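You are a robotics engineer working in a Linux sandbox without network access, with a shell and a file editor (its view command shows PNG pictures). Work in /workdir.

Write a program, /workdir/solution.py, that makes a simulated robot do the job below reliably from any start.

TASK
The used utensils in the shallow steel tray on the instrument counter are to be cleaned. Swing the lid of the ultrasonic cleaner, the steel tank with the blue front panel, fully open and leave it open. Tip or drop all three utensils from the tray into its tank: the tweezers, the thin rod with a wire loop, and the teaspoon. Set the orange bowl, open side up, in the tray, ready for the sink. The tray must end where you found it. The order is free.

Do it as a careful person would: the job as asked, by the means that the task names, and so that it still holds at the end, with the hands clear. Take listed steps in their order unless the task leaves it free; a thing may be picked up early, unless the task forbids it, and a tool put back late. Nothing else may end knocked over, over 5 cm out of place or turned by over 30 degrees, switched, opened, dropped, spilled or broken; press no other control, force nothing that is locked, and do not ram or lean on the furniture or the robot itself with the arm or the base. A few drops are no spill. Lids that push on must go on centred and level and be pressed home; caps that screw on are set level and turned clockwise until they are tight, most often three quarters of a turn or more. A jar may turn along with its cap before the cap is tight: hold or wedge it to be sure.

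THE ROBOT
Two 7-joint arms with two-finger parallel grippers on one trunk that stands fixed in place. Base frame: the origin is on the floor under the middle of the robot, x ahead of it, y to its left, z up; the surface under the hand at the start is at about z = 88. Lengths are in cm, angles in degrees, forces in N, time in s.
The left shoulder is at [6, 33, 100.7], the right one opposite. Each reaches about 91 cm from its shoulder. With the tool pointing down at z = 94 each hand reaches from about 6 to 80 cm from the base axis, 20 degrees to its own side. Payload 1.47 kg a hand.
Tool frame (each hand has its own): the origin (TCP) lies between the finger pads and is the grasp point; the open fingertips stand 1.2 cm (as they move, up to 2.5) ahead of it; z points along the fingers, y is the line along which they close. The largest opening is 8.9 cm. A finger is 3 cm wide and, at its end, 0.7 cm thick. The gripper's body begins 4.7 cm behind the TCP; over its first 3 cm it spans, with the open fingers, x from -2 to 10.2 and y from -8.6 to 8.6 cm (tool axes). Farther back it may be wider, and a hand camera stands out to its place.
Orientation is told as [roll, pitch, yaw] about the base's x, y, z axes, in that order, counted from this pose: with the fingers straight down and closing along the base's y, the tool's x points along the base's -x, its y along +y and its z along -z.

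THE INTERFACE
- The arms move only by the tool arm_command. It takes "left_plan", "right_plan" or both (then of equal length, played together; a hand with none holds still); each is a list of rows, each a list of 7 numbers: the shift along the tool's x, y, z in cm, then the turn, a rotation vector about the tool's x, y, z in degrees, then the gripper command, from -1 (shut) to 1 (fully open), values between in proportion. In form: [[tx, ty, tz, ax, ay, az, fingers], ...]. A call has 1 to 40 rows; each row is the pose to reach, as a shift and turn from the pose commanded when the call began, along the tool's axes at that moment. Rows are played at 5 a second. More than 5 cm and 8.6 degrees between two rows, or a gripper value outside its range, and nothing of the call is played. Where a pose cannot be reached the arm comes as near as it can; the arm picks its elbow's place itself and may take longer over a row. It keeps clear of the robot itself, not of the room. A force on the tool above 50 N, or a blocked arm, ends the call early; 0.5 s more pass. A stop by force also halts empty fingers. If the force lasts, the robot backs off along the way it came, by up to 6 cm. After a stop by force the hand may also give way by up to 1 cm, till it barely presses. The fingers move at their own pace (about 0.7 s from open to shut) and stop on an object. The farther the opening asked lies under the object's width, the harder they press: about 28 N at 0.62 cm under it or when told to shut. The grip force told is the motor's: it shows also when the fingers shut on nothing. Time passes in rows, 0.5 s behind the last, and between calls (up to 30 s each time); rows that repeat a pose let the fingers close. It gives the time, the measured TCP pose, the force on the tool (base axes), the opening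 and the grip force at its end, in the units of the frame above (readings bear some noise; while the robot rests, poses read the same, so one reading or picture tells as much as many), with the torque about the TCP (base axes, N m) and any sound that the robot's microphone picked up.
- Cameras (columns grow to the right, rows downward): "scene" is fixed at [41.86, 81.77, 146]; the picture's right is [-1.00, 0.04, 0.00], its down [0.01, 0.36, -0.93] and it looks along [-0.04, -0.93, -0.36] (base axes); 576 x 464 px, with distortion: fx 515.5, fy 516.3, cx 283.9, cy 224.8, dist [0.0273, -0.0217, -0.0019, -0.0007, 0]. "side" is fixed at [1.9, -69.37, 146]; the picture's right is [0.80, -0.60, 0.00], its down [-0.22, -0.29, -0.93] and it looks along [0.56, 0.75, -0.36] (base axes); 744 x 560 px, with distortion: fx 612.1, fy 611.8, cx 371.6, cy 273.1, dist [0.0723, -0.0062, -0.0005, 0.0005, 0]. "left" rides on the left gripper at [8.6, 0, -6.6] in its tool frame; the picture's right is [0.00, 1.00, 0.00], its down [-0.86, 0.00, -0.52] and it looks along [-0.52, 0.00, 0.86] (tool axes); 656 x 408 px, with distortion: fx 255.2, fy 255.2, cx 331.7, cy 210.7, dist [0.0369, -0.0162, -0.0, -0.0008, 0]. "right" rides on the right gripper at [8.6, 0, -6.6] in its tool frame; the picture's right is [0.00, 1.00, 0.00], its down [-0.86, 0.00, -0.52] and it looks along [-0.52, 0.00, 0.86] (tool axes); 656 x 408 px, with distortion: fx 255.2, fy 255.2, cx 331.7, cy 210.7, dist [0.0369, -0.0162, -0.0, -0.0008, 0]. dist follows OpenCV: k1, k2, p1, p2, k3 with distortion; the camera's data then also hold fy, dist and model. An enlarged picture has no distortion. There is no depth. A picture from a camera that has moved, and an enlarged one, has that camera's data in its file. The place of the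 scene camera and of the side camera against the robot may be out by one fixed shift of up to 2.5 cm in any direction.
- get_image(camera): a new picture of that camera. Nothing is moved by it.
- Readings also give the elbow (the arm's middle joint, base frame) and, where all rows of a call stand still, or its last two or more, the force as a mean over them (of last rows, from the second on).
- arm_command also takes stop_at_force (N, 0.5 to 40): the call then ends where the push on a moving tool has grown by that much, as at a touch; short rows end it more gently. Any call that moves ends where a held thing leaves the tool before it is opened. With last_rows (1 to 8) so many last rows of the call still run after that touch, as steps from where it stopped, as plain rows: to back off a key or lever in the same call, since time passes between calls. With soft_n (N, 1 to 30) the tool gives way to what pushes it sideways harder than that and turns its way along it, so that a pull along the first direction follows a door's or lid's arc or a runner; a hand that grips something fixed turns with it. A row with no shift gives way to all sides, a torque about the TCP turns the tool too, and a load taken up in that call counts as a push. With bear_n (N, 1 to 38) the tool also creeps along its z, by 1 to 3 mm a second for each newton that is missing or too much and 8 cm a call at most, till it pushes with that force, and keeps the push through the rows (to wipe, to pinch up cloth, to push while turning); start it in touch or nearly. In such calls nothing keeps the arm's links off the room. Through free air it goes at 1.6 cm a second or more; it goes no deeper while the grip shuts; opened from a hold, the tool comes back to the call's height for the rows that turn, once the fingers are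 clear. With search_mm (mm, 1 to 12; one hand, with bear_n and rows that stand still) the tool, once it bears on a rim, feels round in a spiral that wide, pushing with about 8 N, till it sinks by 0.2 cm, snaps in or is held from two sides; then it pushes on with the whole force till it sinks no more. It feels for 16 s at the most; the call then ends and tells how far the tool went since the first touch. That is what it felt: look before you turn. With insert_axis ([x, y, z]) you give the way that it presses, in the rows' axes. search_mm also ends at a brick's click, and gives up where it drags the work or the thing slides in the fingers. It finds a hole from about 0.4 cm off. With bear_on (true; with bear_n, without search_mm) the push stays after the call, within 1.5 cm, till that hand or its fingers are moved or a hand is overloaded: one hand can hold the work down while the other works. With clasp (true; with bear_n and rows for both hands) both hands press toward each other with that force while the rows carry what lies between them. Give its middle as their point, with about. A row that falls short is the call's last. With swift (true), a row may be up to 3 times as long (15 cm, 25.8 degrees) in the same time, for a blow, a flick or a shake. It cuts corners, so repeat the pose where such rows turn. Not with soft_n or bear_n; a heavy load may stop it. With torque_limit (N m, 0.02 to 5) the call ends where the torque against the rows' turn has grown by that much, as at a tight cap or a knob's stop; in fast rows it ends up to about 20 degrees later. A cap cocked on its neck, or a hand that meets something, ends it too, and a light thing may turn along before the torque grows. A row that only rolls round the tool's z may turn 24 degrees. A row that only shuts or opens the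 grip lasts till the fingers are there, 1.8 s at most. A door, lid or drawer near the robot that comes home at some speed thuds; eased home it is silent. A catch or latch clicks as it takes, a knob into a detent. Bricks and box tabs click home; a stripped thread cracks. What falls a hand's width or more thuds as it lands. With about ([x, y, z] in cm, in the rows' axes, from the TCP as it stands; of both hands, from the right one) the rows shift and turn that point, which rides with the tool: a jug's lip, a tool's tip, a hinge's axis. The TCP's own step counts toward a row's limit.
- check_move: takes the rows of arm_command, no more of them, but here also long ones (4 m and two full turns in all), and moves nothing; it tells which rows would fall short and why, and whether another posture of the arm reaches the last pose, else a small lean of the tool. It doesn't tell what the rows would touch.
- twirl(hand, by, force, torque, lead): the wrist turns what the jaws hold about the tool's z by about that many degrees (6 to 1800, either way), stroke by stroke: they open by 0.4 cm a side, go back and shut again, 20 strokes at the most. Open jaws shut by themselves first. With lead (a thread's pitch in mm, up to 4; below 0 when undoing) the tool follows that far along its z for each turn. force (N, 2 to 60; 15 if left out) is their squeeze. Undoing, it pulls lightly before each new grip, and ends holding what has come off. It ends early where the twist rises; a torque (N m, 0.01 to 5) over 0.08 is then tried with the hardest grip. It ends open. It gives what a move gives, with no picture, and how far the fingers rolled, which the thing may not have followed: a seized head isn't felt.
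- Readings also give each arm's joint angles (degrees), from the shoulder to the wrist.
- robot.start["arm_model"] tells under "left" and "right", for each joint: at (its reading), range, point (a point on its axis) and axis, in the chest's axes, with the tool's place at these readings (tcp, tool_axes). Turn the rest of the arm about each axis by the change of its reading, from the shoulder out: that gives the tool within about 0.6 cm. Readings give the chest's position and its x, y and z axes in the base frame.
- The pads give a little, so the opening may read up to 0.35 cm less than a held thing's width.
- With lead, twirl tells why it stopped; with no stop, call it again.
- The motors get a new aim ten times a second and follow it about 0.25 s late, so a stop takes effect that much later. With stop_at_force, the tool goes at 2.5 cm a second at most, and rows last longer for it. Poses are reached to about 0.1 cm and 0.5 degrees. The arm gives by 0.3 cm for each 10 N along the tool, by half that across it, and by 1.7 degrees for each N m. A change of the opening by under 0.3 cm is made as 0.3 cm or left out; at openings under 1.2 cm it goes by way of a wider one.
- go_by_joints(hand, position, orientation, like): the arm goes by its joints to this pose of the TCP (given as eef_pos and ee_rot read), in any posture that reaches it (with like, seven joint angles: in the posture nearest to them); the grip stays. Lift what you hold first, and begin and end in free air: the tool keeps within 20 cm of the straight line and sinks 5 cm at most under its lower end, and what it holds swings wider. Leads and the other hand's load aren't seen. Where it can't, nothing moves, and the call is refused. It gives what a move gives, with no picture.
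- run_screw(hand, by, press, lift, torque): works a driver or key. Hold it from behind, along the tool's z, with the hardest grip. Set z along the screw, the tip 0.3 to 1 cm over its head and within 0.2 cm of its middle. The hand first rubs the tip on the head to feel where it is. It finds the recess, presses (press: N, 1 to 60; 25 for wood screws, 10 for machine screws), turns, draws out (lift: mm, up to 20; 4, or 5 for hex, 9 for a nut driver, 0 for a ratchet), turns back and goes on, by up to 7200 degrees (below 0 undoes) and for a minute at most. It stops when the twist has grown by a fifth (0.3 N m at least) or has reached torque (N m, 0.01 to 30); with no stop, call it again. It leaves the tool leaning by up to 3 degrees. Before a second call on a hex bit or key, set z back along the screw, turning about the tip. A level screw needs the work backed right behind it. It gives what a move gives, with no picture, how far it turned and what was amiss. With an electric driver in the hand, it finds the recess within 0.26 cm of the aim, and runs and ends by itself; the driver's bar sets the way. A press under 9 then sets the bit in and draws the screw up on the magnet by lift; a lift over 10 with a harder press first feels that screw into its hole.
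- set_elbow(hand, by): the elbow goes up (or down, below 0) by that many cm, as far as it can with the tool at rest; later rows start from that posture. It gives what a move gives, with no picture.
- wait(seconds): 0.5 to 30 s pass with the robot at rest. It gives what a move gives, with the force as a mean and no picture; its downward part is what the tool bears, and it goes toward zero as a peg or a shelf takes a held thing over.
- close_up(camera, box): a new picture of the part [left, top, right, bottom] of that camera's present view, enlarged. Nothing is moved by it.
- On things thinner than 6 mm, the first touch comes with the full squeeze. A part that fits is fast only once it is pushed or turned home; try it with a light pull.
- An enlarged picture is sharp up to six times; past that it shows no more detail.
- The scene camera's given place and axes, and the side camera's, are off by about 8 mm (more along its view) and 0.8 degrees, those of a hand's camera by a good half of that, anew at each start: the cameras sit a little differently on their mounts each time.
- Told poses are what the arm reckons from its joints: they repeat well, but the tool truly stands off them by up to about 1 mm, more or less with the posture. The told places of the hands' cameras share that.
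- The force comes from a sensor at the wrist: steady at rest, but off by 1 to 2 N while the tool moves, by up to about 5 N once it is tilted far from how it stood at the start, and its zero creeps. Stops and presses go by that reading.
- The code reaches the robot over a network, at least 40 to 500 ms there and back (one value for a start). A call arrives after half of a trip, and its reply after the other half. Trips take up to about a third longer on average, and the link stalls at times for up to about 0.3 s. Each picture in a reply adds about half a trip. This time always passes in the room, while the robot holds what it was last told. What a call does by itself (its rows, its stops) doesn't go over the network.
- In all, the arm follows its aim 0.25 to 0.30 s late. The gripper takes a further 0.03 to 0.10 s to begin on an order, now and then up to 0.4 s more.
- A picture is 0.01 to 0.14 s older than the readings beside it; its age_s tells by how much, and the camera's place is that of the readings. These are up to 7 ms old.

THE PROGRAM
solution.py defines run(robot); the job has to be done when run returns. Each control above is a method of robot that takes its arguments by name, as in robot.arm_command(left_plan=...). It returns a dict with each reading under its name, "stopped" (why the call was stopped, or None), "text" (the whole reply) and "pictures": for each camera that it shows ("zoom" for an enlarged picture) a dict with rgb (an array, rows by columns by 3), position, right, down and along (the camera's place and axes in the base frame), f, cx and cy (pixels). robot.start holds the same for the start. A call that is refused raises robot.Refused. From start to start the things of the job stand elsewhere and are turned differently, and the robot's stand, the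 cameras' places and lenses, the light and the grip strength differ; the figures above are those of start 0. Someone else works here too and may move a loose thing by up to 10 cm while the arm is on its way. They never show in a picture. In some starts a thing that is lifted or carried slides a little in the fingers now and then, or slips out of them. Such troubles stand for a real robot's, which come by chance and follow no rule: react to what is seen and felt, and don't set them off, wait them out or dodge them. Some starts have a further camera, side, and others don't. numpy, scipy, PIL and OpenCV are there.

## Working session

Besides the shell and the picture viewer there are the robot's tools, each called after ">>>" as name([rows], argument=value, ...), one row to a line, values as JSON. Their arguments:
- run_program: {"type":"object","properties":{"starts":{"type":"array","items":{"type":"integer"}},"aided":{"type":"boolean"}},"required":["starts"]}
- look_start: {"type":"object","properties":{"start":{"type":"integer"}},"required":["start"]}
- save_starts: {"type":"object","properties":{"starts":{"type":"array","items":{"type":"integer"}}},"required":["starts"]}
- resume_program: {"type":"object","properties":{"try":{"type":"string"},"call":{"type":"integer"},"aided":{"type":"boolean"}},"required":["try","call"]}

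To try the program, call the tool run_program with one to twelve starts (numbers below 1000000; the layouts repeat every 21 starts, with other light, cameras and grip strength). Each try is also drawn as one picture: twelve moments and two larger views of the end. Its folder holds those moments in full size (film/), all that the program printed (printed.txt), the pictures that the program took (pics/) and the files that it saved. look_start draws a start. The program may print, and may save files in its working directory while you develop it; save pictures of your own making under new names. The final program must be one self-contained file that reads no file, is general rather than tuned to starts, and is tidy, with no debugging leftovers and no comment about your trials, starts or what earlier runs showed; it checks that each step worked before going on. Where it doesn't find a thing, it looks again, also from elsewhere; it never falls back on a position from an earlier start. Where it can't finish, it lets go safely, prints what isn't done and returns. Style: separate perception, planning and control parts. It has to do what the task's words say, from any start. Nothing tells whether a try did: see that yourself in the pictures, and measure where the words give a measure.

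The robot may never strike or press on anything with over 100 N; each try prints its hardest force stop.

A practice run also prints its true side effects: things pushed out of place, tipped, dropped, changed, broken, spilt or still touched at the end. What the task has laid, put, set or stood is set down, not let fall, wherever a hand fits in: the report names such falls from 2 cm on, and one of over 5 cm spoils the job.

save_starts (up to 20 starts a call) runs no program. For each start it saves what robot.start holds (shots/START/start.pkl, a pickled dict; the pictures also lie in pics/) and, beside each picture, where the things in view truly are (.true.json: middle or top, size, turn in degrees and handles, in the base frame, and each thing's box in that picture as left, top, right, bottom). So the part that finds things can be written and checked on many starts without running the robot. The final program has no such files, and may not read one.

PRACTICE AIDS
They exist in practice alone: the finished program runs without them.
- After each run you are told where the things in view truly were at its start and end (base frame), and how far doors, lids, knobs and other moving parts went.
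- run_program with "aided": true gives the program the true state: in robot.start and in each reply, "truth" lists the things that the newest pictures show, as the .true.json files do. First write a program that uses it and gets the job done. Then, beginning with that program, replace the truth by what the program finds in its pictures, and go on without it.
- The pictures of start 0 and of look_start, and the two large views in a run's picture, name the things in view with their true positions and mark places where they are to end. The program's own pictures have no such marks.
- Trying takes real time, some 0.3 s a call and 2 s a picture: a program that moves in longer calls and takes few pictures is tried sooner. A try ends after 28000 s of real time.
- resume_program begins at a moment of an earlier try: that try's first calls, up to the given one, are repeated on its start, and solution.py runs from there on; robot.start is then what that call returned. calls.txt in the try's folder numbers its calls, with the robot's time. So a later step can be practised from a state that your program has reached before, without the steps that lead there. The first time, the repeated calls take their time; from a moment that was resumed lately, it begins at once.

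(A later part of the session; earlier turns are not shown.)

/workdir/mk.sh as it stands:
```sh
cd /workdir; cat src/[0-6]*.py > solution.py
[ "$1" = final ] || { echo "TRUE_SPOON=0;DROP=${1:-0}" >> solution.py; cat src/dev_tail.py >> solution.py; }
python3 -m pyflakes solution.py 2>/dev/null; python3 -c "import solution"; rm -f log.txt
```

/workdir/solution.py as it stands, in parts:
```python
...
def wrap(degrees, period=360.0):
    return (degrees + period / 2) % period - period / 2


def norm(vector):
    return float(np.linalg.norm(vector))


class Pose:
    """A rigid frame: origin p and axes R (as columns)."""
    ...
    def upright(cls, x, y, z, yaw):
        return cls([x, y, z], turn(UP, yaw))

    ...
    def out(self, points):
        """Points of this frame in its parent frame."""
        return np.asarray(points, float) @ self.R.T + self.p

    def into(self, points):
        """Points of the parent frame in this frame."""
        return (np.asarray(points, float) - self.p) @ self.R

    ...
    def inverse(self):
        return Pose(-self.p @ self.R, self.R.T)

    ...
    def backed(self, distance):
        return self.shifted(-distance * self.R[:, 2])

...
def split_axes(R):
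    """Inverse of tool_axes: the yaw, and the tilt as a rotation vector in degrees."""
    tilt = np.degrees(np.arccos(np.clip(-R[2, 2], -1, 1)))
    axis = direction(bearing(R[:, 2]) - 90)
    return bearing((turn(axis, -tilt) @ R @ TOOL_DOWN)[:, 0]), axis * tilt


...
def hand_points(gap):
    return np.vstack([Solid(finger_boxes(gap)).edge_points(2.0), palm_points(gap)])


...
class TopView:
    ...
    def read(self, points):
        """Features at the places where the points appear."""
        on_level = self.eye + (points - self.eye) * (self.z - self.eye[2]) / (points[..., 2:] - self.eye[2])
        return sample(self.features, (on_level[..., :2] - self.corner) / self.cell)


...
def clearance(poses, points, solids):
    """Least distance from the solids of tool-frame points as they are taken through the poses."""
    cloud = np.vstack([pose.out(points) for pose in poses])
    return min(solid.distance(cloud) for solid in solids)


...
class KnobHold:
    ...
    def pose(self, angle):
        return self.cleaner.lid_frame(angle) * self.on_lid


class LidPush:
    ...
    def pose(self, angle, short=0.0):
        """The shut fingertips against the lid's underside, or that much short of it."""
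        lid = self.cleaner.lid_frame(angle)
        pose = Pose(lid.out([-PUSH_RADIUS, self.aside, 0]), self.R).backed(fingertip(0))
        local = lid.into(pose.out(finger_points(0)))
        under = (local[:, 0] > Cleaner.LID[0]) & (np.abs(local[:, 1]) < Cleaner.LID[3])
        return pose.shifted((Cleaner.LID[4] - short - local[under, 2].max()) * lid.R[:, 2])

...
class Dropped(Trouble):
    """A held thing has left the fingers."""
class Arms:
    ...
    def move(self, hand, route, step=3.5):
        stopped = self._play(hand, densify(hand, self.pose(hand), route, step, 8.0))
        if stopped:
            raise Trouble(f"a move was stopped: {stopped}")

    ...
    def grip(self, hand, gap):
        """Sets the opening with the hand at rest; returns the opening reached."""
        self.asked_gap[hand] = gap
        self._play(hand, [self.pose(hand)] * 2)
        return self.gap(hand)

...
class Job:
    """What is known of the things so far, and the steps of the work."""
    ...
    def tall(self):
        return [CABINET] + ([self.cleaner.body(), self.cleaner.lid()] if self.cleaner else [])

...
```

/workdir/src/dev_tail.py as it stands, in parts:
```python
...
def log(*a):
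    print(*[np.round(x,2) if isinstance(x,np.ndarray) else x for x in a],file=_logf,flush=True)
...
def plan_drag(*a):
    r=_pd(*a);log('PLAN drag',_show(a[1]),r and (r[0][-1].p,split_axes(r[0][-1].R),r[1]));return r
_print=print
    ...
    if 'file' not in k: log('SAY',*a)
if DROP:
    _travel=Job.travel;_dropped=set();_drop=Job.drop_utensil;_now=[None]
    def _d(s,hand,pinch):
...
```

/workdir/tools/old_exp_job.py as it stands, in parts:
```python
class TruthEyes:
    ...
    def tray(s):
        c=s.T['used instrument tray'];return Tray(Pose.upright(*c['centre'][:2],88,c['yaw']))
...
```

```bash
cd /workdir; ls runs/023_start64 runs/017_start64; for r in 023_start64 024_start74; do echo == $r; grep -n -E "PLAN|SAY|SEE find_utensils \[\(|follow|truth (used ex|teas|used inst)" runs/$r/log.txt | cut -c1-150 | head -42; done; sed -n '27,36p' runs/023_start64/log.txt | cut -c1-150; grep -n -B3 -A3 "DEV drop rod" runs/017_start64/log.txt | cut -c1-150
```

```text
runs/017_start64:
calls.txt
film
film.png
log.txt
pics
printed.txt
shots.pkl
solution.py

runs/023_start64:
calls.txt
film
film.png
log.txt
pics
printed.txt
shots.pkl
solution.py
== 023_start64
4:      truth used extractor [61.0, -8.4, 97.7] 84.0 0 None
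5:      truth teaspoon [52.0, -8.4, 88.7] 91.0 13 None
7:      truth used instrument tray [38.7, -5.0, 89.2] 88.0 0 None
25:SEE find_utensils [('teaspoon', [51.76, -8.16, 88.0], 90.8)] [1.47]
26:PLAN drag ('teaspoon', [51.76, -8.16, 88.0], 90.8) (array([51.20713146, -8.1042464 , 91.92031529]), (-96.10000000000004, array([ -4.78188321, -44.7
32:      truth teaspoon [49.2, -8.1, 88.7] 92.0 13 None
33:      truth used instrument tray [38.4, -5.0, 89.2] 88.0 0 None
51:SEE find_utensils [('teaspoon', [48.9, -7.9, 88.0], 92.9)] [1.47]
55:SEE follow_utensil ('teaspoon', [49.11, -7.94, 88.0], 91.5) 1.3
63:      truth teaspoon [49.0, -8.0, 88.7] 98.0 4 None
65:      truth teaspoon [48.1, -8.1, 90.0] 103.0 67 None
69:      truth teaspoon [46.9, -8.1, 92.7] 103.0 67 None
71:      truth teaspoon [61.6, -8.4, 110.1] 95.0 81 None
75:      truth teaspoon [61.6, -8.4, 104.3] 95.0 81 None
77:      truth teaspoon [62.7, -8.5, 98.1] 89.0 18 None
85:SAY Done.
== 024_start74
4:      truth used extractor [52.0, -16.2, 88.3] 75.0 180 None
5:      truth teaspoon [62.4, -16.9, 97.9] 74.0 173 None
7:      truth used instrument tray [39.0, -10.0, 89.2] 90.0 0 None
25:SEE find_utensils [('rod', [52.18, -16.01, 88.0], 76.2)] [1.57]
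26:PLAN drag ('rod', [52.18, -16.01, 88.0], 76.2) (array([ 51.80886275, -15.92854795,  91.26600475]), (-102.20000000000002, array([ -7.81901747, -36.1
32:      truth used extractor [48.7, -15.5, 88.3] 78.0 180 None
50:SEE find_utensils [('rod', [48.81, -15.31, 88.0], 77.9)] [1.52]
51:PLAN drag ('rod', [48.81, -15.31, 88.0], 77.9) (array([ 50.26119469, -15.62302904,  91.74832315]), (-12.200000000000015, array([ -5.28311991, -24.4
57:      truth used extractor [46.8, -15.0, 88.3] 78.0 180 None
75:SEE find_utensils [('rod', [47.56, -11.82, 88.0], 77.5)] [1.04]
79:SEE follow_utensil ('rod', [47.29, -12.55, 88.0], 76.8) 1.06
87:      truth used instrument tray [38.7, -9.8, 89.2] 89.0 0 None
89:      truth used extractor [46.6, -15.1, 89.8] 77.0 180 None
93:      truth used extractor [46.8, -15.0, 92.9] 77.0 180 None
95:      truth used extractor [61.9, -18.8, 109.1] 78.0 168 None
99:      truth used extractor [61.7, -18.7, 103.9] 78.0 168 None
101:      truth used extractor [62.0, -19.4, 99.1] 98.0 86 None
109:SAY Done.
  #11 307.9 r 2 [46.89, -8.81, 119.93] [0, 31, -150] F [1.4, 1.1, -1.9] g 0.0 q [86, -31, -39, 111, -30, 65, 22] 
  #12 310.3 r 8 [46.19, -7.62, 96.12] [45, 0, -96] F [1.8, 0.6, -2.2] g 0.0 q [82, -16, -38, 141, -74, 43, 12] 
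  #13 314.1 r 16 [51.32, -8.09, 91.93] [45, 0, -96] F [1.7, 0.3, -2.2] g 0.0 q [78, 0, -44, 136, -77, 28, 16] 
  #14 316.4 r 16 [51.26, -8.03, 91.4] [45, 0, -96] F [1.7, 0.4, -1.8] g 0.0 q [78, 1, -44, 136, -77, 27, 17] stopped in row 8 (right hand): the force 
  #15 319.6 r 13 [47.82, -7.71, 91.4] [45, 0, -96] F [1.8, -0.8, 1.3] g 0.0 q [79, -5, -40, 141, -80, 33, 21] 
      truth teaspoon [49.2, -8.1, 88.7] 92.0 13 None
      truth used instrument tray [38.4, -5.0, 89.2] 88.0 0 None
  #16 320.6 r 2 [47.71, -7.65, 92.74] [45, 0, -96] F [1.5, 0.4, -2.2] g 0.0 q [79, -8, -40, 141, -77, 35, 17] 
  #17 322.2 r 5 [44.24, -7.36, 96.25] [45, 0, -96] F [1.7, 0.3, -2.6] g 0.0 q [80, -18, -34, 143, -73, 46, 13] 
  #18 324.1 r 6 [38.9, -4.23, 106.08] [0, 0, -91] F [0.1, 0.1, 0.1] g 0.0 q [98, -14, -51, 110, -11, 79, -38] 
169-  #105 206.5 r 2 [40.67, -5.64, 114.2] [2, 1, -95] F [-0.4, 0.4, -0.1] g 2.0 q [87, -10, -43, 96, -7, 89, -41]  ('heard', 'thud')
170-      truth used extractor [40.8, -5.7, 88.7] 85.0 0 None
171-  #106 207.7 r 2 [40.67, -5.64, 114.2] [2, 1, -95] F [-0.4, 0.5, -0.4] g 0.0 q [87, -10, -43, 96, -7, 89, -41] 
172:DEV drop rod [ 40.67  -5.64 114.2 ]
173-  #107 208.5 r 1 [40.67, -5.64, 114.2] [2, 1, -95] F [-0.4, 0.2, -0.3] g 0.0 q [87, -10, -43, 96, -7, 89, -41] 
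174-SAY A step failed: dev drop.
175-  #108 210.0 r 3 [38.83, -4.44, 105.97] [0, 0, -92] F [0.0, 0.2, 0.0] g 0.0 q [90, -12, -44, 111, -9, 78, -39] 
```

```bash
cd /workdir; python3 - <<'E'
f='/workdir/src/dev_tail.py';s=open(f).read()
s=s.replace("if DROP:\n","""if DROP=='wall':
    _drop=Job.drop_utensil;_dropped=set()
    def _d(s,hand,pinch):
        u=pinch.utensil;a=s.arms
        if u.kind in _dropped: return _drop(s,hand,pinch)
        _dropped.add(u.kind);rng=np.random.default_rng(int(a.robot.start['pictures']['left']['rgb'].sum())+len(_dropped))
        a.move(hand,[pinch.pose.backed(4.5)],1.0);T=s.tray.pose;side=np.sign(T.into(u.pose.p)[1])
        for side in (side,-side):
            d=rng.uniform(0.4,1.2)+0.5*(u.kind=='teaspoon');yaw=u.pose.yaw+wrap(T.yaw-u.pose.yaw,180)
            g=Pose.upright(*T.out([rng.uniform(-2,2),side*(6.2-d),2.8]),yaw)*u.pose.inverse()*pinch.pose
            if clearance([g],hand_points(2.0),s.tall())>0.8: break
        a.move(hand,[g],1.5);a.grip(hand,2.0);a.move(hand,[g.backed(6)]);a.grip(hand,0);log('DEV drop',u.kind,a.pose(hand).p)
        raise Dropped('dev drop')
    Job.drop_utensil=_d
elif DROP:
""")
s=s.replace("r and (r[0][-1].p,split_axes(r[0][-1].R),r[1])","r and (r[0][-1].p.round(1).tolist(),round(split_axes(r[0][-1].R)[0]),round(norm(split_axes(r[0][-1].R)[1])),r[1].round(1).tolist())")
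open(f,'w').write(s)
E
sh mk.sh "'wall'"; grep -n "^TRUE_SPOON" solution.py
```

```text
1844:TRUE_SPOON=0;DROP='wall'
```

>>> run_program(starts=[113,114,115,116,117,118], aided=true)

```text
start 113: the program ran to its end; ended at 464 s after 196 calls; force stops 0; side effects: none; picture: runs/025_start113/film.png
truly, at the start (base frame, cm): ultrasonic cleaner lid middle [64.7, 2.4, 106.5], turned to -0.0 degrees (shut 0.0, open 100.0); used tweezers middle [41.5, -5.0, 88.8], turned 93.0 degrees; ultrasonic cleaner middle [64.7, 2.3, 97.0], turned -178.0 degrees; used extractor middle [36.5, -5.0, 88.7], turned 93.0 degrees; teaspoon middle [34.5, -5.0, 89.1], turned 90.0 degrees; orange mask bowl middle [40.9, 17.4, 90.6], turned -148.0 degrees; used instrument tray middle [39.0, -5.0, 89.2], turned 90.0 degrees
truly, at the end (base frame, cm): ultrasonic cleaner lid middle [65.0, -7.6, 115.1], turned to 100.0 degrees (shut 0.0, open 100.0); used tweezers middle [65.4, 0.3, 97.8], turned -169.0 degrees; ultrasonic cleaner middle [64.7, 2.3, 97.0], turned -178.0 degrees; used extractor middle [66.1, 4.4, 97.7], turned 172.0 degrees; teaspoon middle [65.6, 2.3, 98.1], turned -177.0 degrees; orange mask bowl middle [39.2, -5.3, 91.0], turned -148.0 degrees; used instrument tray middle [39.2, -5.0, 89.2], turned 91.0 degrees; tweezers pouch middle [46.0, 39.0, 88.5], turned -90.0 degrees; extractor pouch middle [46.0, 50.0, 88.5], turned -86.0 degrees; pouch sealer seconds dial middle [54.5, 57.3, 93.8], turned to 0.0 degrees (shut 0.0, open 120.0)
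truly, parts that move: ultrasonic cleaner lid turns from 0 (shut) to 100 (open) degrees: -0 at the start, -0 to 100 on the way, 100 at the end; ultrasonic cleaner start button slides from 0 (shut) to 2 (open) mm: -0 at the start, -0 to -0 on the way, -0 at the end; pouch sealer seconds dial turns from 0 (shut) to 120 (open) degrees: 0 at the start, 0 to 0 on the way, 0 at the end; ultrasonic cleaner minutes dial turns from 0 (shut) to 120 (open) degrees: 0 at the start, 0 to 0 on the way, 0 at the end; disinfectant spray trigger turns from 0 (shut) to 20 (open) degrees: -0 at the start, -0 to -0 on the way, -0 at the end; instrument counter tray door turns from 0 (shut) to 100 (open) degrees: 0 at the start, 0 to 0 on the way, 0 at the end
A step failed: dev drop.
A step failed: dev drop.
A step failed: dev drop.
Done.

start 114: the program ran to its end; ended at 404 s after 198 calls; force stops 0; side effects: none; picture: runs/025_start114/film.png
truly, at the start (base frame, cm): ultrasonic cleaner lid middle [57.7, -16.5, 106.5], turned to -0.0 degrees (shut 0.0, open 100.0); used tweezers middle [36.5, -5.0, 88.8], turned 93.0 degrees; ultrasonic cleaner middle [57.8, -16.5, 97.0], turned -99.0 degrees; used extractor middle [31.5, -5.0, 88.7], turned 93.0 degrees; teaspoon middle [29.5, -5.0, 89.1], turned 90.0 degrees; orange mask bowl middle [44.6, 16.3, 90.6], turned 5.0 degrees; used instrument tray middle [34.0, -5.0, 89.2], turned 90.0 degrees; ultrasonic cleaner start button middle [48.1, -24.1, 93.0], slid to -0.0 (shut 0.0, open 0.2)
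truly, at the end (base frame, cm): ultrasonic cleaner lid middle [67.6, -18.1, 115.1], turned to 100.0 degrees (shut 0.0, open 100.0); used tweezers middle [53.6, -17.3, 97.8], turned 92.0 degrees; ultrasonic cleaner middle [57.8, -16.5, 97.0], turned -99.0 degrees; used extractor middle [60.4, -17.4, 97.7], turned 63.0 degrees; teaspoon middle [56.7, -16.8, 98.1], turned 81.0 degrees; orange mask bowl middle [33.7, -5.2, 91.0], turned 3.0 degrees; used instrument tray middle [34.0, -5.0, 89.2], turned 90.0 degrees; ultrasonic cleaner start button middle [48.1, -24.1, 93.0], slid to -0.0 (shut 0.0, open 0.2); tweezers pouch middle [41.0, 39.0, 88.5], turned -90.0 degrees; tap spout middle [70.7, -59.0, 113.0], turned to 0.0 degrees (shut 0.0, open 60.0); disinfectant spray trigger middle [76.1, 37.0, 106.0], turned to -0.0 degrees (shut 0.0, open 20.0)
truly, parts that move: ultrasonic cleaner lid turns from 0 (shut) to 100 (open) degrees: -0 at the start, -0 to 100 on the way, 100 at the end; ultrasonic cleaner start button slides from 0 (shut) to 2 (open) mm: -0 at the start, -0 to -0 on the way, -0 at the end; ultrasonic cleaner minutes dial turns from 0 (shut) to 120 (open) degrees: 0 at the start, 0 to 0 on the way, 0 at the end; tap spout turns from 0 (shut) to 60 (open) degrees: 0 at the start, 0 to 0 on the way, 0 at the end; pouch sealer seconds dial turns from 0 (shut) to 120 (open) degrees: 0 at the start, 0 to 0 on the way, 0 at the end; disinfectant spray trigger turns from 0 (shut) to 20 (open) degrees: -0 at the start, -0 to -0 on the way, -0 at the end; instrument counter tray door turns from 0 (shut) to 100 (open) degrees: 0 at the start, 0 to 0 on the way, 0 at the end
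A step failed: dev drop.
A step failed: dev drop.
A step failed: dev drop.
Done.

start 115: the program ran to its end; ended at 458 s after 229 calls; force stops 0; side effects: none; picture: runs/025_start115/film.png
truly, at the start (base frame, cm): ultrasonic cleaner lid middle [55.7, -2.4, 106.5], turned to -0.0 degrees (shut 0.0, open 100.0); used tweezers middle [36.5, 0.0, 88.8], turned 93.0 degrees; ultrasonic cleaner middle [55.8, -2.4, 97.0], turned -91.0 degrees; used extractor middle [31.5, 0.0, 88.7], turned 93.0 degrees; teaspoon middle [29.5, 0.0, 89.1], turned 90.0 degrees; orange mask bowl middle [37.0, 25.5, 90.6], turned 51.0 degrees; used instrument tray middle [34.0, 0.0, 89.2], turned 90.0 degrees; tap spout middle [70.7, -54.0, 113.0], turned to 0.0 degrees (shut 0.0, open 60.0); ultrasonic cleaner start button middle [47.2, -11.2, 93.0], slid to -0.0 (shut 0.0, open 0.2)
truly, at the end (base frame, cm): ultrasonic cleaner lid middle [65.7, -2.6, 115.1], turned to 100.0 degrees (shut 0.0, open 100.0); used tweezers middle [61.1, -2.4, 97.8], turned 93.0 degrees; ultrasonic cleaner middle [55.8, -2.4, 97.0], turned -91.0 degrees; used extractor middle [57.9, -2.1, 97.7], turned 79.0 degrees; teaspoon middle [54.8, -2.8, 98.2], turned 90.0 degrees; orange mask bowl middle [34.3, -0.5, 91.0], turned 48.0 degrees; used instrument tray middle [34.4, 0.1, 89.2], turned 89.0 degrees; tweezers pouch middle [41.0, 44.0, 88.5], turned -90.0 degrees; tap spout middle [70.7, -54.0, 113.0], turned to 0.0 degrees (shut 0.0, open 60.0); extractor pouch middle [41.0, 55.0, 88.5], turned -86.0 degrees; ultrasonic cleaner start button middle [47.2, -11.2, 93.0], slid to -0.0 (shut 0.0, open 0.2); measuring jug middle [64.6, 25.6, 95.5], turned -170.0 degrees
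truly, parts that move: ultrasonic cleaner lid turns from 0 (shut) to 100 (open) degrees: -0 at the start, -0 to 100 on the way, 100 at the end; tap spout turns from 0 (shut) to 60 (open) degrees: 0 at the start, 0 to 0 on the way, 0 at the end; ultrasonic cleaner start button slides from 0 (shut) to 2 (open) mm: -0 at the start, -0 to -0 on the way, -0 at the end; ultrasonic cleaner minutes dial turns from 0 (shut) to 120 (open) degrees: 0 at the start, 0 to 0 on the way, 0 at the end; pouch sealer seconds dial turns from 0 (shut) to 120 (open) degrees: 0 at the start, 0 to 0 on the way, 0 at the end; disinfectant spray trigger turns from 0 (shut) to 20 (open) degrees: -0 at the start, -0 to -0 on the way, -0 at the end; instrument counter tray door turns from 0 (shut) to 100 (open) degrees: 0 at the start, 0 to 0 on the way, 0 at the end; instrument counter pouch top drawer slides from 0 (shut) to 368 (open) mm: 0 at the start, 0 to 0 on the way, 0 at the end
A step failed: dev drop.
A step failed: dev drop.
A step failed: the fingers missed the teaspoon.
A step failed: the fingers missed the teaspoon.
A step failed: the fingers missed the teaspoon.
A step failed: dev drop.
Done.

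start 116: the program ran to its end; ended at 439 s after 210 calls; force stops 0; side effects: none; picture: runs/025_start116/film.png
truly, at the start (base frame, cm): ultrasonic cleaner lid middle [62.3, -16.1, 106.5], turned to -0.0 degrees (shut 0.0, open 100.0); used tweezers middle [41.5, -10.0, 88.8], turned 93.0 degrees; ultrasonic cleaner middle [62.4, -16.2, 97.0], turned -102.0 degrees; used extractor middle [36.5, -10.0, 88.7], turned 93.0 degrees; teaspoon middle [34.5, -10.0, 89.1], turned 90.0 degrees; orange mask bowl middle [36.6, 19.4, 90.6], turned 106.0 degrees; used instrument tray middle [39.0, -10.0, 89.2], turned 90.0 degrees
truly, at the end (base frame, cm): ultrasonic cleaner lid middle [72.1, -18.3, 115.1], turned to 100.0 degrees (shut 0.0, open 100.0); used tweezers middle [58.4, -15.1, 97.8], turned 104.0 degrees; ultrasonic cleaner middle [62.4, -16.2, 97.0], turned -102.0 degrees; used extractor middle [60.4, -14.5, 98.2], turned 79.0 degrees; teaspoon middle [62.8, -15.8, 98.1], turned -109.0 degrees; orange mask bowl middle [39.0, -10.5, 91.0], turned 104.0 degrees; used instrument tray middle [39.1, -10.0, 89.2], turned 90.0 degrees; tweezers pouch middle [46.0, 34.0, 88.5], turned -90.0 degrees; ultrasonic cleaner start button middle [52.3, -23.2, 93.0], slid to -0.0 (shut 0.0, open 0.2); pouch sealer seconds dial middle [54.5, 52.3, 93.8], turned to 0.0 degrees (shut 0.0, open 120.0); extractor pouch middle [46.0, 45.0, 88.5], turned -86.0 degrees
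truly, parts that move: ultrasonic cleaner lid turns from 0 (shut) to 100 (open) degrees: -0 at the start, -0 to 100 on the way, 100 at the end; ultrasonic cleaner minutes dial turns from 0 (shut) to 120 (open) degrees: 0 at the start, 0 to 0 on the way, 0 at the end; ultrasonic cleaner start button slides from 0 (shut) to 2 (open) mm: -0 at the start, -0 to -0 on the way, -0 at the end; pouch sealer seconds dial turns from 0 (shut) to 120 (open) degrees: 0 at the start, 0 to 0 on the way, 0 at the end; disinfectant spray trigger turns from 0 (shut) to 20 (open) degrees: -0 at the start, -0 to -0 on the way, -0 at the end; instrument counter tray door turns from 0 (shut) to 100 (open) degrees: 0 at the start, 0 to 0 on the way, 0 at the end; instrument counter pouch top drawer slides from 0 (shut) to 368 (open) mm: 0 at the start, 0 to 0 on the way, 0 at the end; instrument counter pouch second drawer slides from 0 (shut) to 368 (open) mm: 0 at the start, 0 to 0 on the way, 0 at the end
A step failed: dev drop.
A step failed: the fingers missed the teaspoon.
A step failed: dev drop.
A step failed: dev drop.
Done.

start 117: the program ran to its end; ended at 408 s after 197 calls; force stops 0; side effects: none; picture: runs/025_start117/film.png
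truly, at the start (base frame, cm): ultrasonic cleaner lid middle [57.9, 0.0, 106.5], turned to -0.0 degrees (shut 0.0, open 100.0); used tweezers middle [36.5, 0.0, 88.8], turned 93.0 degrees; ultrasonic cleaner middle [58.0, 0.0, 97.0], turned -90.0 degrees; used extractor middle [31.5, 0.0, 88.7], turned 93.0 degrees; teaspoon middle [29.5, 0.0, 89.1], turned 90.0 degrees; orange mask bowl middle [35.1, 29.1, 90.6], turned 150.0 degrees; used instrument tray middle [34.0, 0.0, 89.2], turned 90.0 degrees; ultrasonic cleaner minutes dial middle [48.7, 8.0, 93.0], turned to 0.0 degrees (shut 0.0, open 120.0)
truly, at the end (base frame, cm): ultrasonic cleaner lid middle [67.9, 0.0, 115.1], turned to 100.0 degrees (shut 0.0, open 100.0); used tweezers middle [60.1, 0.0, 97.9], turned 88.0 degrees; ultrasonic cleaner middle [58.0, 0.0, 97.0], turned -90.0 degrees; used extractor middle [59.2, -1.4, 98.1], turned 88.0 degrees; teaspoon middle [58.0, 0.2, 98.1], turned 94.0 degrees; orange mask bowl middle [33.9, 0.2, 91.0], turned 149.0 degrees; used instrument tray middle [34.0, 0.0, 89.2], turned 90.0 degrees; tweezers pouch middle [41.0, 44.0, 88.5], turned -90.0 degrees; tap spout middle [70.7, -54.0, 113.0], turned to 0.0 degrees (shut 0.0, open 60.0); extractor pouch middle [41.0, 55.0, 88.5], turned -86.0 degrees; pouch sealer seconds dial middle [49.5, 62.3, 93.8], turned to 0.0 degrees (shut 0.0, open 120.0); measuring jug middle [64.6, 25.6, 95.5], turned -170.0 degrees; disinfectant spray trigger middle [76.1, 42.0, 106.0], turned to -0.0 degrees (shut 0.0, open 20.0)
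truly, parts that move: ultrasonic cleaner lid turns from 0 (shut) to 100 (open) degrees: -0 at the start, -0 to 100 on the way, 100 at the end; ultrasonic cleaner minutes dial turns from 0 (shut) to 120 (open) degrees: 0 at the start, 0 to 0 on the way, 0 at the end; ultrasonic cleaner start button slides from 0 (shut) to 2 (open) mm: -0 at the start, -0 to -0 on the way, -0 at the end; pouch sealer seconds dial turns from 0 (shut) to 120 (open) degrees: 0 at the start, 0 to 0 on the way, 0 at the end; tap spout turns from 0 (shut) to 60 (open) degrees: 0 at the start, 0 to 0 on the way, 0 at the end; disinfectant spray trigger turns from 0 (shut) to 20 (open) degrees: -0 at the start, -0 to -0 on the way, -0 at the end; instrument counter tray door turns from 0 (shut) to 100 (open) degrees: 0 at the start, 0 to 0 on the way, 0 at the end; instrument counter pouch top drawer slides from 0 (shut) to 368 (open) mm: 0 at the start, 0 to 0 on the way, 0 at the end
A step failed: dev drop.
A step failed: dev drop.
A step failed: dev drop.
Done.

start 118: the program ran to its end; ended at 499 s after 222 calls; force stops 0; side effects: none; picture: runs/025_start118/film.png
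truly, at the start (base frame, cm): ultrasonic cleaner lid middle [58.9, -4.9, 106.5], turned to -0.0 degrees (shut 0.0, open 100.0); used tweezers middle [36.5, 0.0, 88.8], turned 93.0 degrees; ultrasonic cleaner middle [59.0, -4.9, 97.0], turned -99.0 degrees; used extractor middle [31.5, 0.0, 88.7], turned 93.0 degrees; teaspoon middle [29.5, 0.0, 89.1], turned 90.0 degrees; orange mask bowl middle [35.3, 19.0, 90.6], turned 69.0 degrees; used instrument tray middle [34.0, 0.0, 89.2], turned 90.0 degrees; ultrasonic cleaner start button middle [49.3, -12.5, 93.0], slid to -0.0 (shut 0.0, open 0.2); ultrasonic cleaner minutes dial middle [51.0, 4.4, 93.0], turned to 0.0 degrees (shut 0.0, open 120.0)
truly, at the end (base frame, cm): ultrasonic cleaner lid middle [68.8, -6.4, 115.1], turned to 100.0 degrees (shut 0.0, open 100.0); used tweezers middle [58.4, -4.5, 97.8], turned 65.0 degrees; ultrasonic cleaner middle [59.0, -4.9, 97.0], turned -99.0 degrees; used extractor middle [64.8, -4.7, 97.7], turned 87.0 degrees; teaspoon middle [60.7, -5.3, 98.1], turned 66.0 degrees; orange mask bowl middle [34.0, -0.2, 91.0], turned 68.0 degrees; used instrument tray middle [34.1, 0.0, 89.2], turned 90.0 degrees; tweezers pouch middle [41.0, 44.0, 88.5], turned -90.0 degrees; tap spout middle [70.7, -54.0, 113.0], turned to 0.0 degrees (shut 0.0, open 60.0); extractor pouch middle [41.0, 55.0, 88.5], turned -86.0 degrees; pouch sealer seconds dial middle [49.5, 62.3, 93.8], turned to 0.0 degrees (shut 0.0, open 120.0); ultrasonic cleaner start button middle [49.3, -12.5, 93.0], slid to -0.0 (shut 0.0, open 0.2); measuring jug middle [64.6, 25.6, 95.5], turned -170.0 degrees; disinfectant spray trigger middle [76.1, 42.0, 106.0], turned to -0.0 degrees (shut 0.0, open 20.0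)
truly, parts that move: ultrasonic cleaner lid turns from 0 (shut) to 100 (open) degrees: -0 at the start, -0 to 100 on the way, 100 at the end; ultrasonic cleaner start button slides from 0 (shut) to 2 (open) mm: -0 at the start, -0 to -0 on the way, -0 at the end; ultrasonic cleaner minutes dial turns from 0 (shut) to 120 (open) degrees: 0 at the start, 0 to 0 on the way, 0 at the end; tap spout turns from 0 (shut) to 60 (open) degrees: 0 at the start, 0 to 0 on the way, 0 at the end; pouch sealer seconds dial turns from 0 (shut) to 120 (open) degrees: 0 at the start, 0 to 0 on the way, 0 at the end; disinfectant spray trigger turns from 0 (shut) to 20 (open) degrees: -0 at the start, -0 to -0 on the way, -0 at the end; instrument counter tray door turns from 0 (shut) to 100 (open) degrees: 0 at the start, 0 to 0 on the way, 0 at the end
A step failed: dev drop.
A step failed: dev drop.
A step failed: dev drop.
A step failed: the fingers missed the rod.
Done.
```

```bash
cd /workdir; for s in 115 116 118; do echo == $s; grep -E "PLAN|SAY|DEV|SEE find_utensils|follow_ut|truth (used ex|teas|used tw)" runs/025_start$s/log.txt | grep -v "truth.*\(9[0-9]\|1[01][0-9]\)\.[0-9]\] " | sed 's/SEE find_utensils/FU/;s/      truth/  t/;s/, 88.4\]/]/g' | cut -c1-170 | tail -n +8 | head -48; done
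```

```text
== 115
SAY A step failed: dev drop.
FU [('teaspoon', [29.55, -0.17], 89.7), ('tweezers', [39.44, 0.51], 96.0), ('rod', [31.51, -0.2], 92.3)] [1.6  1.48 1.62]
SEE follow_utensil ('teaspoon', [29.58, -0.16], 90.4) 1.49
  t used extractor [32.6, -0.1, 88.7] 81.0 0 None
  t teaspoon [30.1, -0.1, 89.5] 79.0 68 None
  t used extractor [33.6, -0.3, 88.7] 75.0 0 None
  t teaspoon [32.0, -0.7, 89.2] 79.0 176 None
DEV drop teaspoon [32.25 -0.16 99.38]
SAY A step failed: dev drop.
FU [('tweezers', [39.44, 0.41], 96.0), ('rod', [33.61, -0.4], 74.6), ('teaspoon', [32.02, -0.93], 76.2)] [1.57 1.38 1.31]
SEE follow_utensil ('teaspoon', [31.97, -0.89], 81.7) 1.32
  t used tweezers [39.7, 0.6, 88.8] 89.0 180 None
  t used extractor [35.7, -1.1, 88.7] 63.0 0 None
  t teaspoon [33.4, -1.3, 88.9] 68.0 150 None
SAY A step failed: the fingers missed the teaspoon.
FU [('tweezers', [39.7, 0.93], 91.2), ('teaspoon', [33.41, -1.14], 68.9), ('rod', [35.72, -1.24], 64.4)] [1.48 1.12 1.28]
SEE follow_utensil ('teaspoon', [33.45, -1.33], 67.8) 1.34
  t teaspoon [33.8, -1.4, 88.9] 68.0 173 None
  t used extractor [36.0, -1.2, 88.7] 66.0 0 None
  t teaspoon [34.4, -1.6, 88.9] 72.0 173 None
  t teaspoon [34.4, -1.5, 89.2] 72.0 176 None
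SAY A step failed: the fingers missed the teaspoon.
FU [('tweezers', [39.68, 0.93], 91.5), ('teaspoon', [34.56, -1.29], 72.9), ('rod', [36.02, -1.31], 64.5)] [1.44 1.15 1.33]
SEE follow_utensil ('teaspoon', [34.36, -1.71], 74.5) 1.4
  t used extractor [37.3, -1.7, 88.7] 74.0 0 None
  t teaspoon [35.1, -1.8, 89.1] 70.0 157 None
  t teaspoon [34.8, -1.6, 89.2] 69.0 176 None
SAY A step failed: the fingers missed the teaspoon.
FU [('tweezers', [39.62, 0.65], 90.3), ('teaspoon', [34.6, -1.97], 73.0), ('rod', [37.3, -1.83], 72.6)] [1.44 1.23 1.27]
SEE follow_utensil ('teaspoon', [34.74, -1.99], 70.2) 1.29
FU [('tweezers', [39.69, 0.77], 91.2), ('rod', [37.22, -1.8], 73.4)] [1.46 1.16 0.83]
SEE follow_utensil ('rod', [37.24, -1.86], 72.5) 1.42
  t used tweezers [40.1, 0.6, 88.8] 88.0 180 None
  t used extractor [37.3, -1.7, 88.7] 72.0 0 None
  t used extractor [38.3, 1.6, 88.7] 91.0 90 None
DEV drop rod [39.72 -1.21 99.36]
SAY A step failed: dev drop.
FU [('rod', [38.16, 1.42], 90.2), ('tweezers', [40.0, 0.55], 88.7)] [1.48 1.49 0.84]
SEE follow_utensil ('rod', [38.36, 1.41], 89.1) 1.52
  t used extractor [38.2, 1.6, 88.7] 89.0 89 None
FU [('tweezers', [40.04, 0.43], 88.1)] [1.55 1.25 0.79]
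PLAN drag ('tweezers', [40.04, 0.43], 88.1) ([39.1, 0.4, 91.9], -1, 0, [-3.2, 0.1, 0.0])
  t used tweezers [37.1, 0.7, 88.8] 88.0 180 None
FU [('tweezers', [36.97, 0.55], 88.0)] [1.28 0.87 0.71]
SEE follow_utensil ('tweezers', [37.0, 0.61], 87.8) 1.39
FU [] [0.7  0.67 0.72]
SAY Done.
== 116
SAY A step failed: dev drop.
FU [('tweezers', [44.26, -10.55], 88.0), ('teaspoon', [34.68, -10.02], 91.3), ('rod', [36.61, -10.22], 92.7)] [1.6  1.41 1.43]
SEE follow_utensil ('teaspoon', [34.54, -10.04], 89.8) 1.51
  t used extractor [38.0, -10.0, 88.7] 80.0 0 None
  t teaspoon [34.4, -10.0, 89.1] 86.0 5 None
  t teaspoon [34.3, -9.9, 89.1] 86.0 0 None
SAY A step failed: the fingers missed the teaspoon.
FU [('tweezers', [44.27, -10.51], 88.2), ('rod', [38.05, -10.12], 79.8), ('teaspoon', [34.49, -10.04], 86.6)] [1.6  1.57 1.47]
SEE follow_utensil ('rod', [38.0, -10.1], 80.0) 1.54
  t used extractor [33.3, -10.9, 89.2] 90.0 44 None
  t teaspoon [34.3, -9.9, 89.1] 86.0 13 None
DEV drop rod [ 33.6  -11.06  99.46]
SAY A step failed: dev drop.
FU [('tweezers', [44.3, -10.59], 88.4), ('rod', [33.26, -11.19], 90.4), ('teaspoon', [34.41, -9.75], 92.4)] [1.64 1.43 1.31]
SEE follow_utensil ('teaspoon', [34.26, -9.8], 88.5) 1.26
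  t used extractor [33.2, -10.9, 88.7] 91.0 90 None
  t teaspoon [34.6, -10.0, 89.1] 84.0 13 None
  t teaspoon [34.9, -10.0, 89.4] 77.0 60 None
  t teaspoon [34.5, -9.5, 89.1] 87.0 18 None
DEV drop teaspoon [38.   -8.94 99.03]
SAY A step failed: dev drop.
FU [('tweezers', [44.31, -10.54], 88.3), ('teaspoon', [34.67, -9.59], 86.5), ('rod', [33.21, -10.95], 88.5)] [1.61 1.4  1.44]
SEE follow_utensil ('teaspoon', [34.42, -9.47], 89.1) 1.19
FU [('tweezers', [44.3, -10.56], 88.3), ('rod', [33.21, -11.04], 90.9)] [1.58 1.52 0.63]
PLAN drag ('tweezers', [44.3, -10.56], 88.3) ([43.8, -10.6, 91.9], 0, 0, [-2.6, -0.0, 0.0])
  t used tweezers [41.7, -10.4, 88.9] 87.0 90 None
FU [('tweezers', [41.72, -10.7], 87.9), ('rod', [33.33, -11.02], 89.0)] [1.58 1.48 0.63]
SEE follow_utensil ('tweezers', [41.7, -10.65], 86.9) 1.27
FU [('rod', [33.38, -11.89], 89.8)] [1.2  1.47 0.61]
PLAN drag ('rod', [33.38, -11.89], 89.8) ([34.7, -11.9, 91.7], 0, 0, [3.5, 0.0, 0.0])
  t used extractor [36.6, -10.9, 88.7] 90.0 90 None
FU [('rod', [36.77, -11.11], 88.4)] [1.03 1.51 0.63]
SEE follow_utensil ('rod', [36.69, -11.0], 88.5) 1.52
  t used extractor [36.7, -10.9, 88.7] 88.0 90 None
FU [] [0.69 0.63 0.62]
SAY Done.
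== 118
SAY A step failed: dev drop.
FU [('tweezers', [39.31, 1.26], 88.0), ('teaspoon', [29.56, 0.25], 90.4), ('rod', [31.55, 0.15], 92.7)] [1.82 1.49 1.61]
SEE follow_utensil ('teaspoon', [29.48, 0.22], 90.4) 1.54
  t used extractor [32.2, 0.0, 88.7] 86.0 0 None
  t teaspoon [29.7, 0.0, 89.1] 88.0 13 None
  t teaspoon [29.6, 0.7, 89.1] 88.0 18 None
DEV drop teaspoon [32.56  1.65 99.5 ]
SAY A step failed: dev drop.
FU [('tweezers', [39.32, 1.26], 87.7), ('rod', [32.19, 0.21], 86.4), ('teaspoon', [29.67, 1.0], 87.8)] [1.81 1.63 1.53]
SEE follow_utensil ('rod', [32.18, 0.15], 86.5) 1.6
  t used extractor [28.2, -1.8, 89.2] 90.0 54 None
  t teaspoon [29.3, 0.7, 89.1] 87.0 13 None
DEV drop rod [28.72 -1.68 99.52]
SAY A step failed: dev drop.
FU [('tweezers', [39.31, 1.32], 87.9), ('rod', [28.11, -1.82], 90.7), ('teaspoon', [29.51, 0.86], 87.9)] [1.8  1.52 1.48]
SEE follow_utensil ('teaspoon', [29.29, 1.09], 91.4) 1.24
  t used extractor [28.2, -1.8, 88.7] 90.0 90 None
  t teaspoon [29.5, 0.7, 89.1] 86.0 13 None
  t teaspoon [30.0, 0.7, 89.4] 80.0 60 None
FU [('tweezers', [39.3, 1.23], 87.7), ('rod', [28.18, -1.62], 89.5)] [1.78 1.58 0.8 ]
PLAN drag ('tweezers', [39.3, 1.23], 87.7) ([38.7, 1.2, 91.9], -179, 0, [-2.9, -0.0, 0.0])
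  t used tweezers [36.6, 1.0, 88.8] 88.0 0 None
FU [('rod', [28.3, -1.51], 90.1), ('tweezers', [36.55, 1.39], 87.9)] [1.51 1.54 0.68]
SEE follow_utensil ('tweezers', [36.49, 1.25], 88.0) 1.6
FU [('rod', [28.31, -1.53], 91.6)] [1.21 1.53 0.76]
PLAN drag ('rod', [28.31, -1.53], 91.6) ([29.5, -1.5, 91.7], 0, 0, [3.5, 0.0, 0.0])
  t used extractor [31.7, -1.8, 88.7] 90.0 90 None
FU [('rod', [31.78, -2.34], 90.3)] [1.   1.47 0.72]
SEE follow_utensil ('rod', [31.68, -1.65], 90.2) 1.5
  t used extractor [38.9, 1.0, 88.7] 88.0 90 None
SAY A step failed: the fingers missed the rod.
FU [('rod', [38.88, 1.21], 88.4)] [1.15 1.5  0.73]
PLAN drag ('rod', [38.88, 1.21], 88.4) ([38.4, 1.2, 91.7], -180, 0, [-2.3, -0.0, 0.0])
  t used extractor [36.6, 0.9, 88.7] 88.0 90 None
FU [('rod', [36.55, 1.14], 87.3)] [1.02 1.46 0.68]
SEE follow_utensil ('rod', [36.67, 1.02], 86.9) 1.47
FU [] [0.69 0.64 0.73]
SAY Done.
```

```bash
cd /workdir; grep -m1 -B16 "missed the teaspoon" runs/025_start116/log.txt | cut -c1-170; echo; grep -m1 -B12 "missed the rod" runs/025_start118/log.txt | cut -c1-170; echo; grep -m1 -B16 "missed the teaspoon" runs/025_start115/log.txt | cut -c1-170
```

```text
  #54 119.5 r 2 [39.18, -9.33, 105.93] [0, 0, -90] F [0.4, 0.3, 0.3] g 1.25 q [94, -23, -49, 116, -17, 81, -39] 
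  #55 121.0 r 4 [39.62, -12.6, 99.35] [-26, 0, -89] F [0.8, 0.6, 0.2] g 1.25 q [95, 14, -77, 106, 20, 96, -78] 
  #56 close_up right [290, 25, 365, 241]
SEE follow_utensil ('teaspoon', [34.54, -10.04, 88.4], 89.8) 1.51
  #57 122.7 r 4 [37.36, -10.05, 95.15] [-26, 0, -90] F [0.5, 0.2, 0.3] g 1.25 q [99, 13, -75, 114, 22, 89, -74] 
  #58 123.8 l 0 [35.99, 37.94, 126.03] [0, 45, 180] F [0.3, -0.2, 0.5] T [0.03, 0.11, -0.01] g 8.89 q [35, -66, -16, 129, -32, 73, 20] 
  #58 123.8 r 0 [37.35, -10.04, 95.16] [-26, 0, -90] F [0.6, 0.2, 0.1] T [-0.02, 0.06, -0.01] g 1.25 q [99, 13, -75, 114, 22, 89, -74] 
  #59 126.3 r 9 [35.59, -9.89, 91.54] [-26, 0, -90] F [0.5, 0.1, 0.3] g 1.25 q [103, 13, -76, 120, 23, 82, -74] 
  #60 127.6 r 9 [35.64, -9.89, 91.42] [-26, 0, -90] F [0.6, 0.1, 0.9] g 1.25 q [102, 13, -76, 120, 23, 82, -74] stopped in row 4 (right hand): the force on the tool chang
  #61 128.5 r 1 [35.65, -9.89, 91.53] [-26, 0, -90] F [0.8, 0.6, 0.2] g 1.25 q [102, 13, -76, 120, 23, 82, -74] 
  #62 129.7 r 2 [35.82, -9.87, 91.85] [-26, 0, -90] F [1.9, 0.0, 6.8] g 0.0 q [102, 13, -76, 120, 23, 83, -74] 
      truth used extractor [38.0, -10.0, 88.7] 80.0 0 None
      truth teaspoon [34.4, -10.0, 89.1] 86.0 5 None
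  #63 131.4 r 2 [35.83, -9.88, 91.88] [-26, 0, -90] F [0.5, 0.6, 0.2] g 1.29 q [102, 12, -76, 120, 23, 83, -74] 
      truth teaspoon [34.3, -9.9, 89.1] 86.0 0 None
  #64 133.1 r 5 [38.19, -9.9, 96.9] [-26, 0, -90] F [0.6, 0.4, 0.1] g 1.29 q [96, 14, -74, 110, 22, 92, -74] 
SAY A step failed: the fingers missed the teaspoon.

  #158 close_up right [312, 33, 372, 228]
SEE follow_utensil ('rod', [31.68, -1.65, 88.4], 90.2) 1.5
  #159 353.2 r 4 [31.65, -1.64, 95.31] [0, 0, -90] F [0.0, 0.1, -0.3] g 1.55 q [64, -12, -13, 131, -3, 60, -38] 
  #160 354.5 l 0 [35.95, 37.98, 126.01] [0, 45, -180] F [0.6, -0.3, -0.7] T [0.01, 0.01, 0.01] g 8.88 q [34, -66, -16, 129, -31, 72, 19] 
  #160 354.5 r 0 [31.68, -1.68, 95.34] [0, 0, -90] F [-0.2, 0.1, -0.2] T [-0.01, -0.01, -0.02] g 1.55 q [64, -12, -13, 131, -3, 60, -38] 
  #161 357.2 r 9 [31.69, -1.58, 91.29] [0, 0, -90] F [-0.2, 0.0, -0.5] g 1.55 q [64, -8, -12, 135, -2, 53, -37] 
      truth used extractor [38.9, 1.0, 88.7] 88.0 90 None
  #162 359.3 r 10 [31.67, -1.6, 91.0] [0, 0, -90] F [-0.1, 0.0, -0.3] g 1.55 q [64, -8, -13, 136, -2, 52, -38] stopped in row 7 (right hand): the force on the tool change
  #163 360.3 r 1 [31.67, -1.63, 91.07] [0, 0, -90] F [-0.2, 0.0, -0.5] g 1.55 q [64, -8, -13, 136, -2, 53, -38] 
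  #164 362.2 r 2 [31.65, -1.64, 91.05] [0, 0, -90] F [-0.2, -0.2, -0.4] g 0.0 q [64, -8, -13, 136, -2, 53, -38] 
  #165 363.7 r 2 [31.66, -1.64, 91.05] [0, 0, -90] F [-0.2, -0.2, -0.3] g 1.6 q [64, -8, -13, 136, -2, 53, -38] 
  #166 365.6 r 5 [31.64, -1.65, 97.1] [0, 0, -90] F [-0.1, 0.0, -0.6] g 1.6 q [63, -13, -12, 129, -3, 63, -38] 
SAY A step failed: the fingers missed the rod.

  #75 156.7 r 2 [34.17, 0.35, 105.94] [0, 0, -90] F [-0.3, -0.1, 0.4] g 2.24 q [74, -9, -23, 111, -4, 78, -37] 
  #76 158.3 r 4 [27.85, -2.73, 99.84] [20, 0, -104] F [0.0, 0.0, 0.2] g 2.24 q [76, -24, -9, 137, -26, 65, 2] 
  #77 close_up right [281, 19, 356, 237]
SEE follow_utensil ('teaspoon', [31.97, -0.89, 88.4], 81.7) 1.32
  #78 160.2 r 4 [29.86, -0.4, 95.48] [20, 0, -98] F [0.1, 0.0, 0.6] g 2.24 q [75, -16, -12, 138, -27, 55, -3] 
  #79 161.4 l 0 [36.07, 38.04, 126.08] [0, 45, 180] F [0.5, 0.0, -0.8] T [0.01, -0.04, -0.01] g 8.88 q [52, -71, -18, 127, -44, 82, 30] 
  #79 161.4 r 0 [29.83, -0.39, 95.52] [20, 0, -98] F [0.0, 0.0, 0.5] T [0.0, 0.03, 0.02] g 2.24 q [75, -16, -12, 138, -27, 55, -3] 
  #80 163.9 r 9 [31.3, -0.73, 91.64] [20, 0, -98] F [-0.2, 0.2, 0.5] g 2.24 q [73, -12, -13, 141, -30, 47, -2] 
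  #81 166.1 r 9 [31.39, -0.66, 91.26] [20, 0, -98] F [-0.2, 0.2, 0.7] g 2.24 q [73, -12, -13, 142, -30, 46, -2] stopped in row 8 (right hand): the force on the tool chang
  #82 167.1 r 1 [31.37, -0.7, 91.29] [20, 0, -98] F [-0.3, 0.0, 0.1] g 2.24 q [73, -12, -13, 142, -30, 46, -2] 
  #83 168.6 r 2 [31.39, -0.68, 91.36] [20, 0, -98] F [-0.2, 0.1, 0.3] g 0.0 q [73, -12, -13, 142, -30, 46, -2] 
      truth used tweezers [39.7, 0.6, 88.8] 89.0 180 None
      truth used extractor [35.7, -1.1, 88.7] 63.0 0 None
      truth teaspoon [33.4, -1.3, 88.9] 68.0 150 None
  #84 170.1 r 2 [31.39, -0.68, 91.36] [20, 0, -98] F [-0.2, 0.0, 0.3] g 2.21 q [73, -12, -13, 142, -30, 46, -2] 
  #85 172.0 r 6 [29.32, -0.48, 96.98] [20, 0, -98] F [-0.1, 0.2, -0.2] g 2.21 q [74, -18, -10, 138, -26, 57, -3] 
SAY A step failed: the fingers missed the teaspoon.
```

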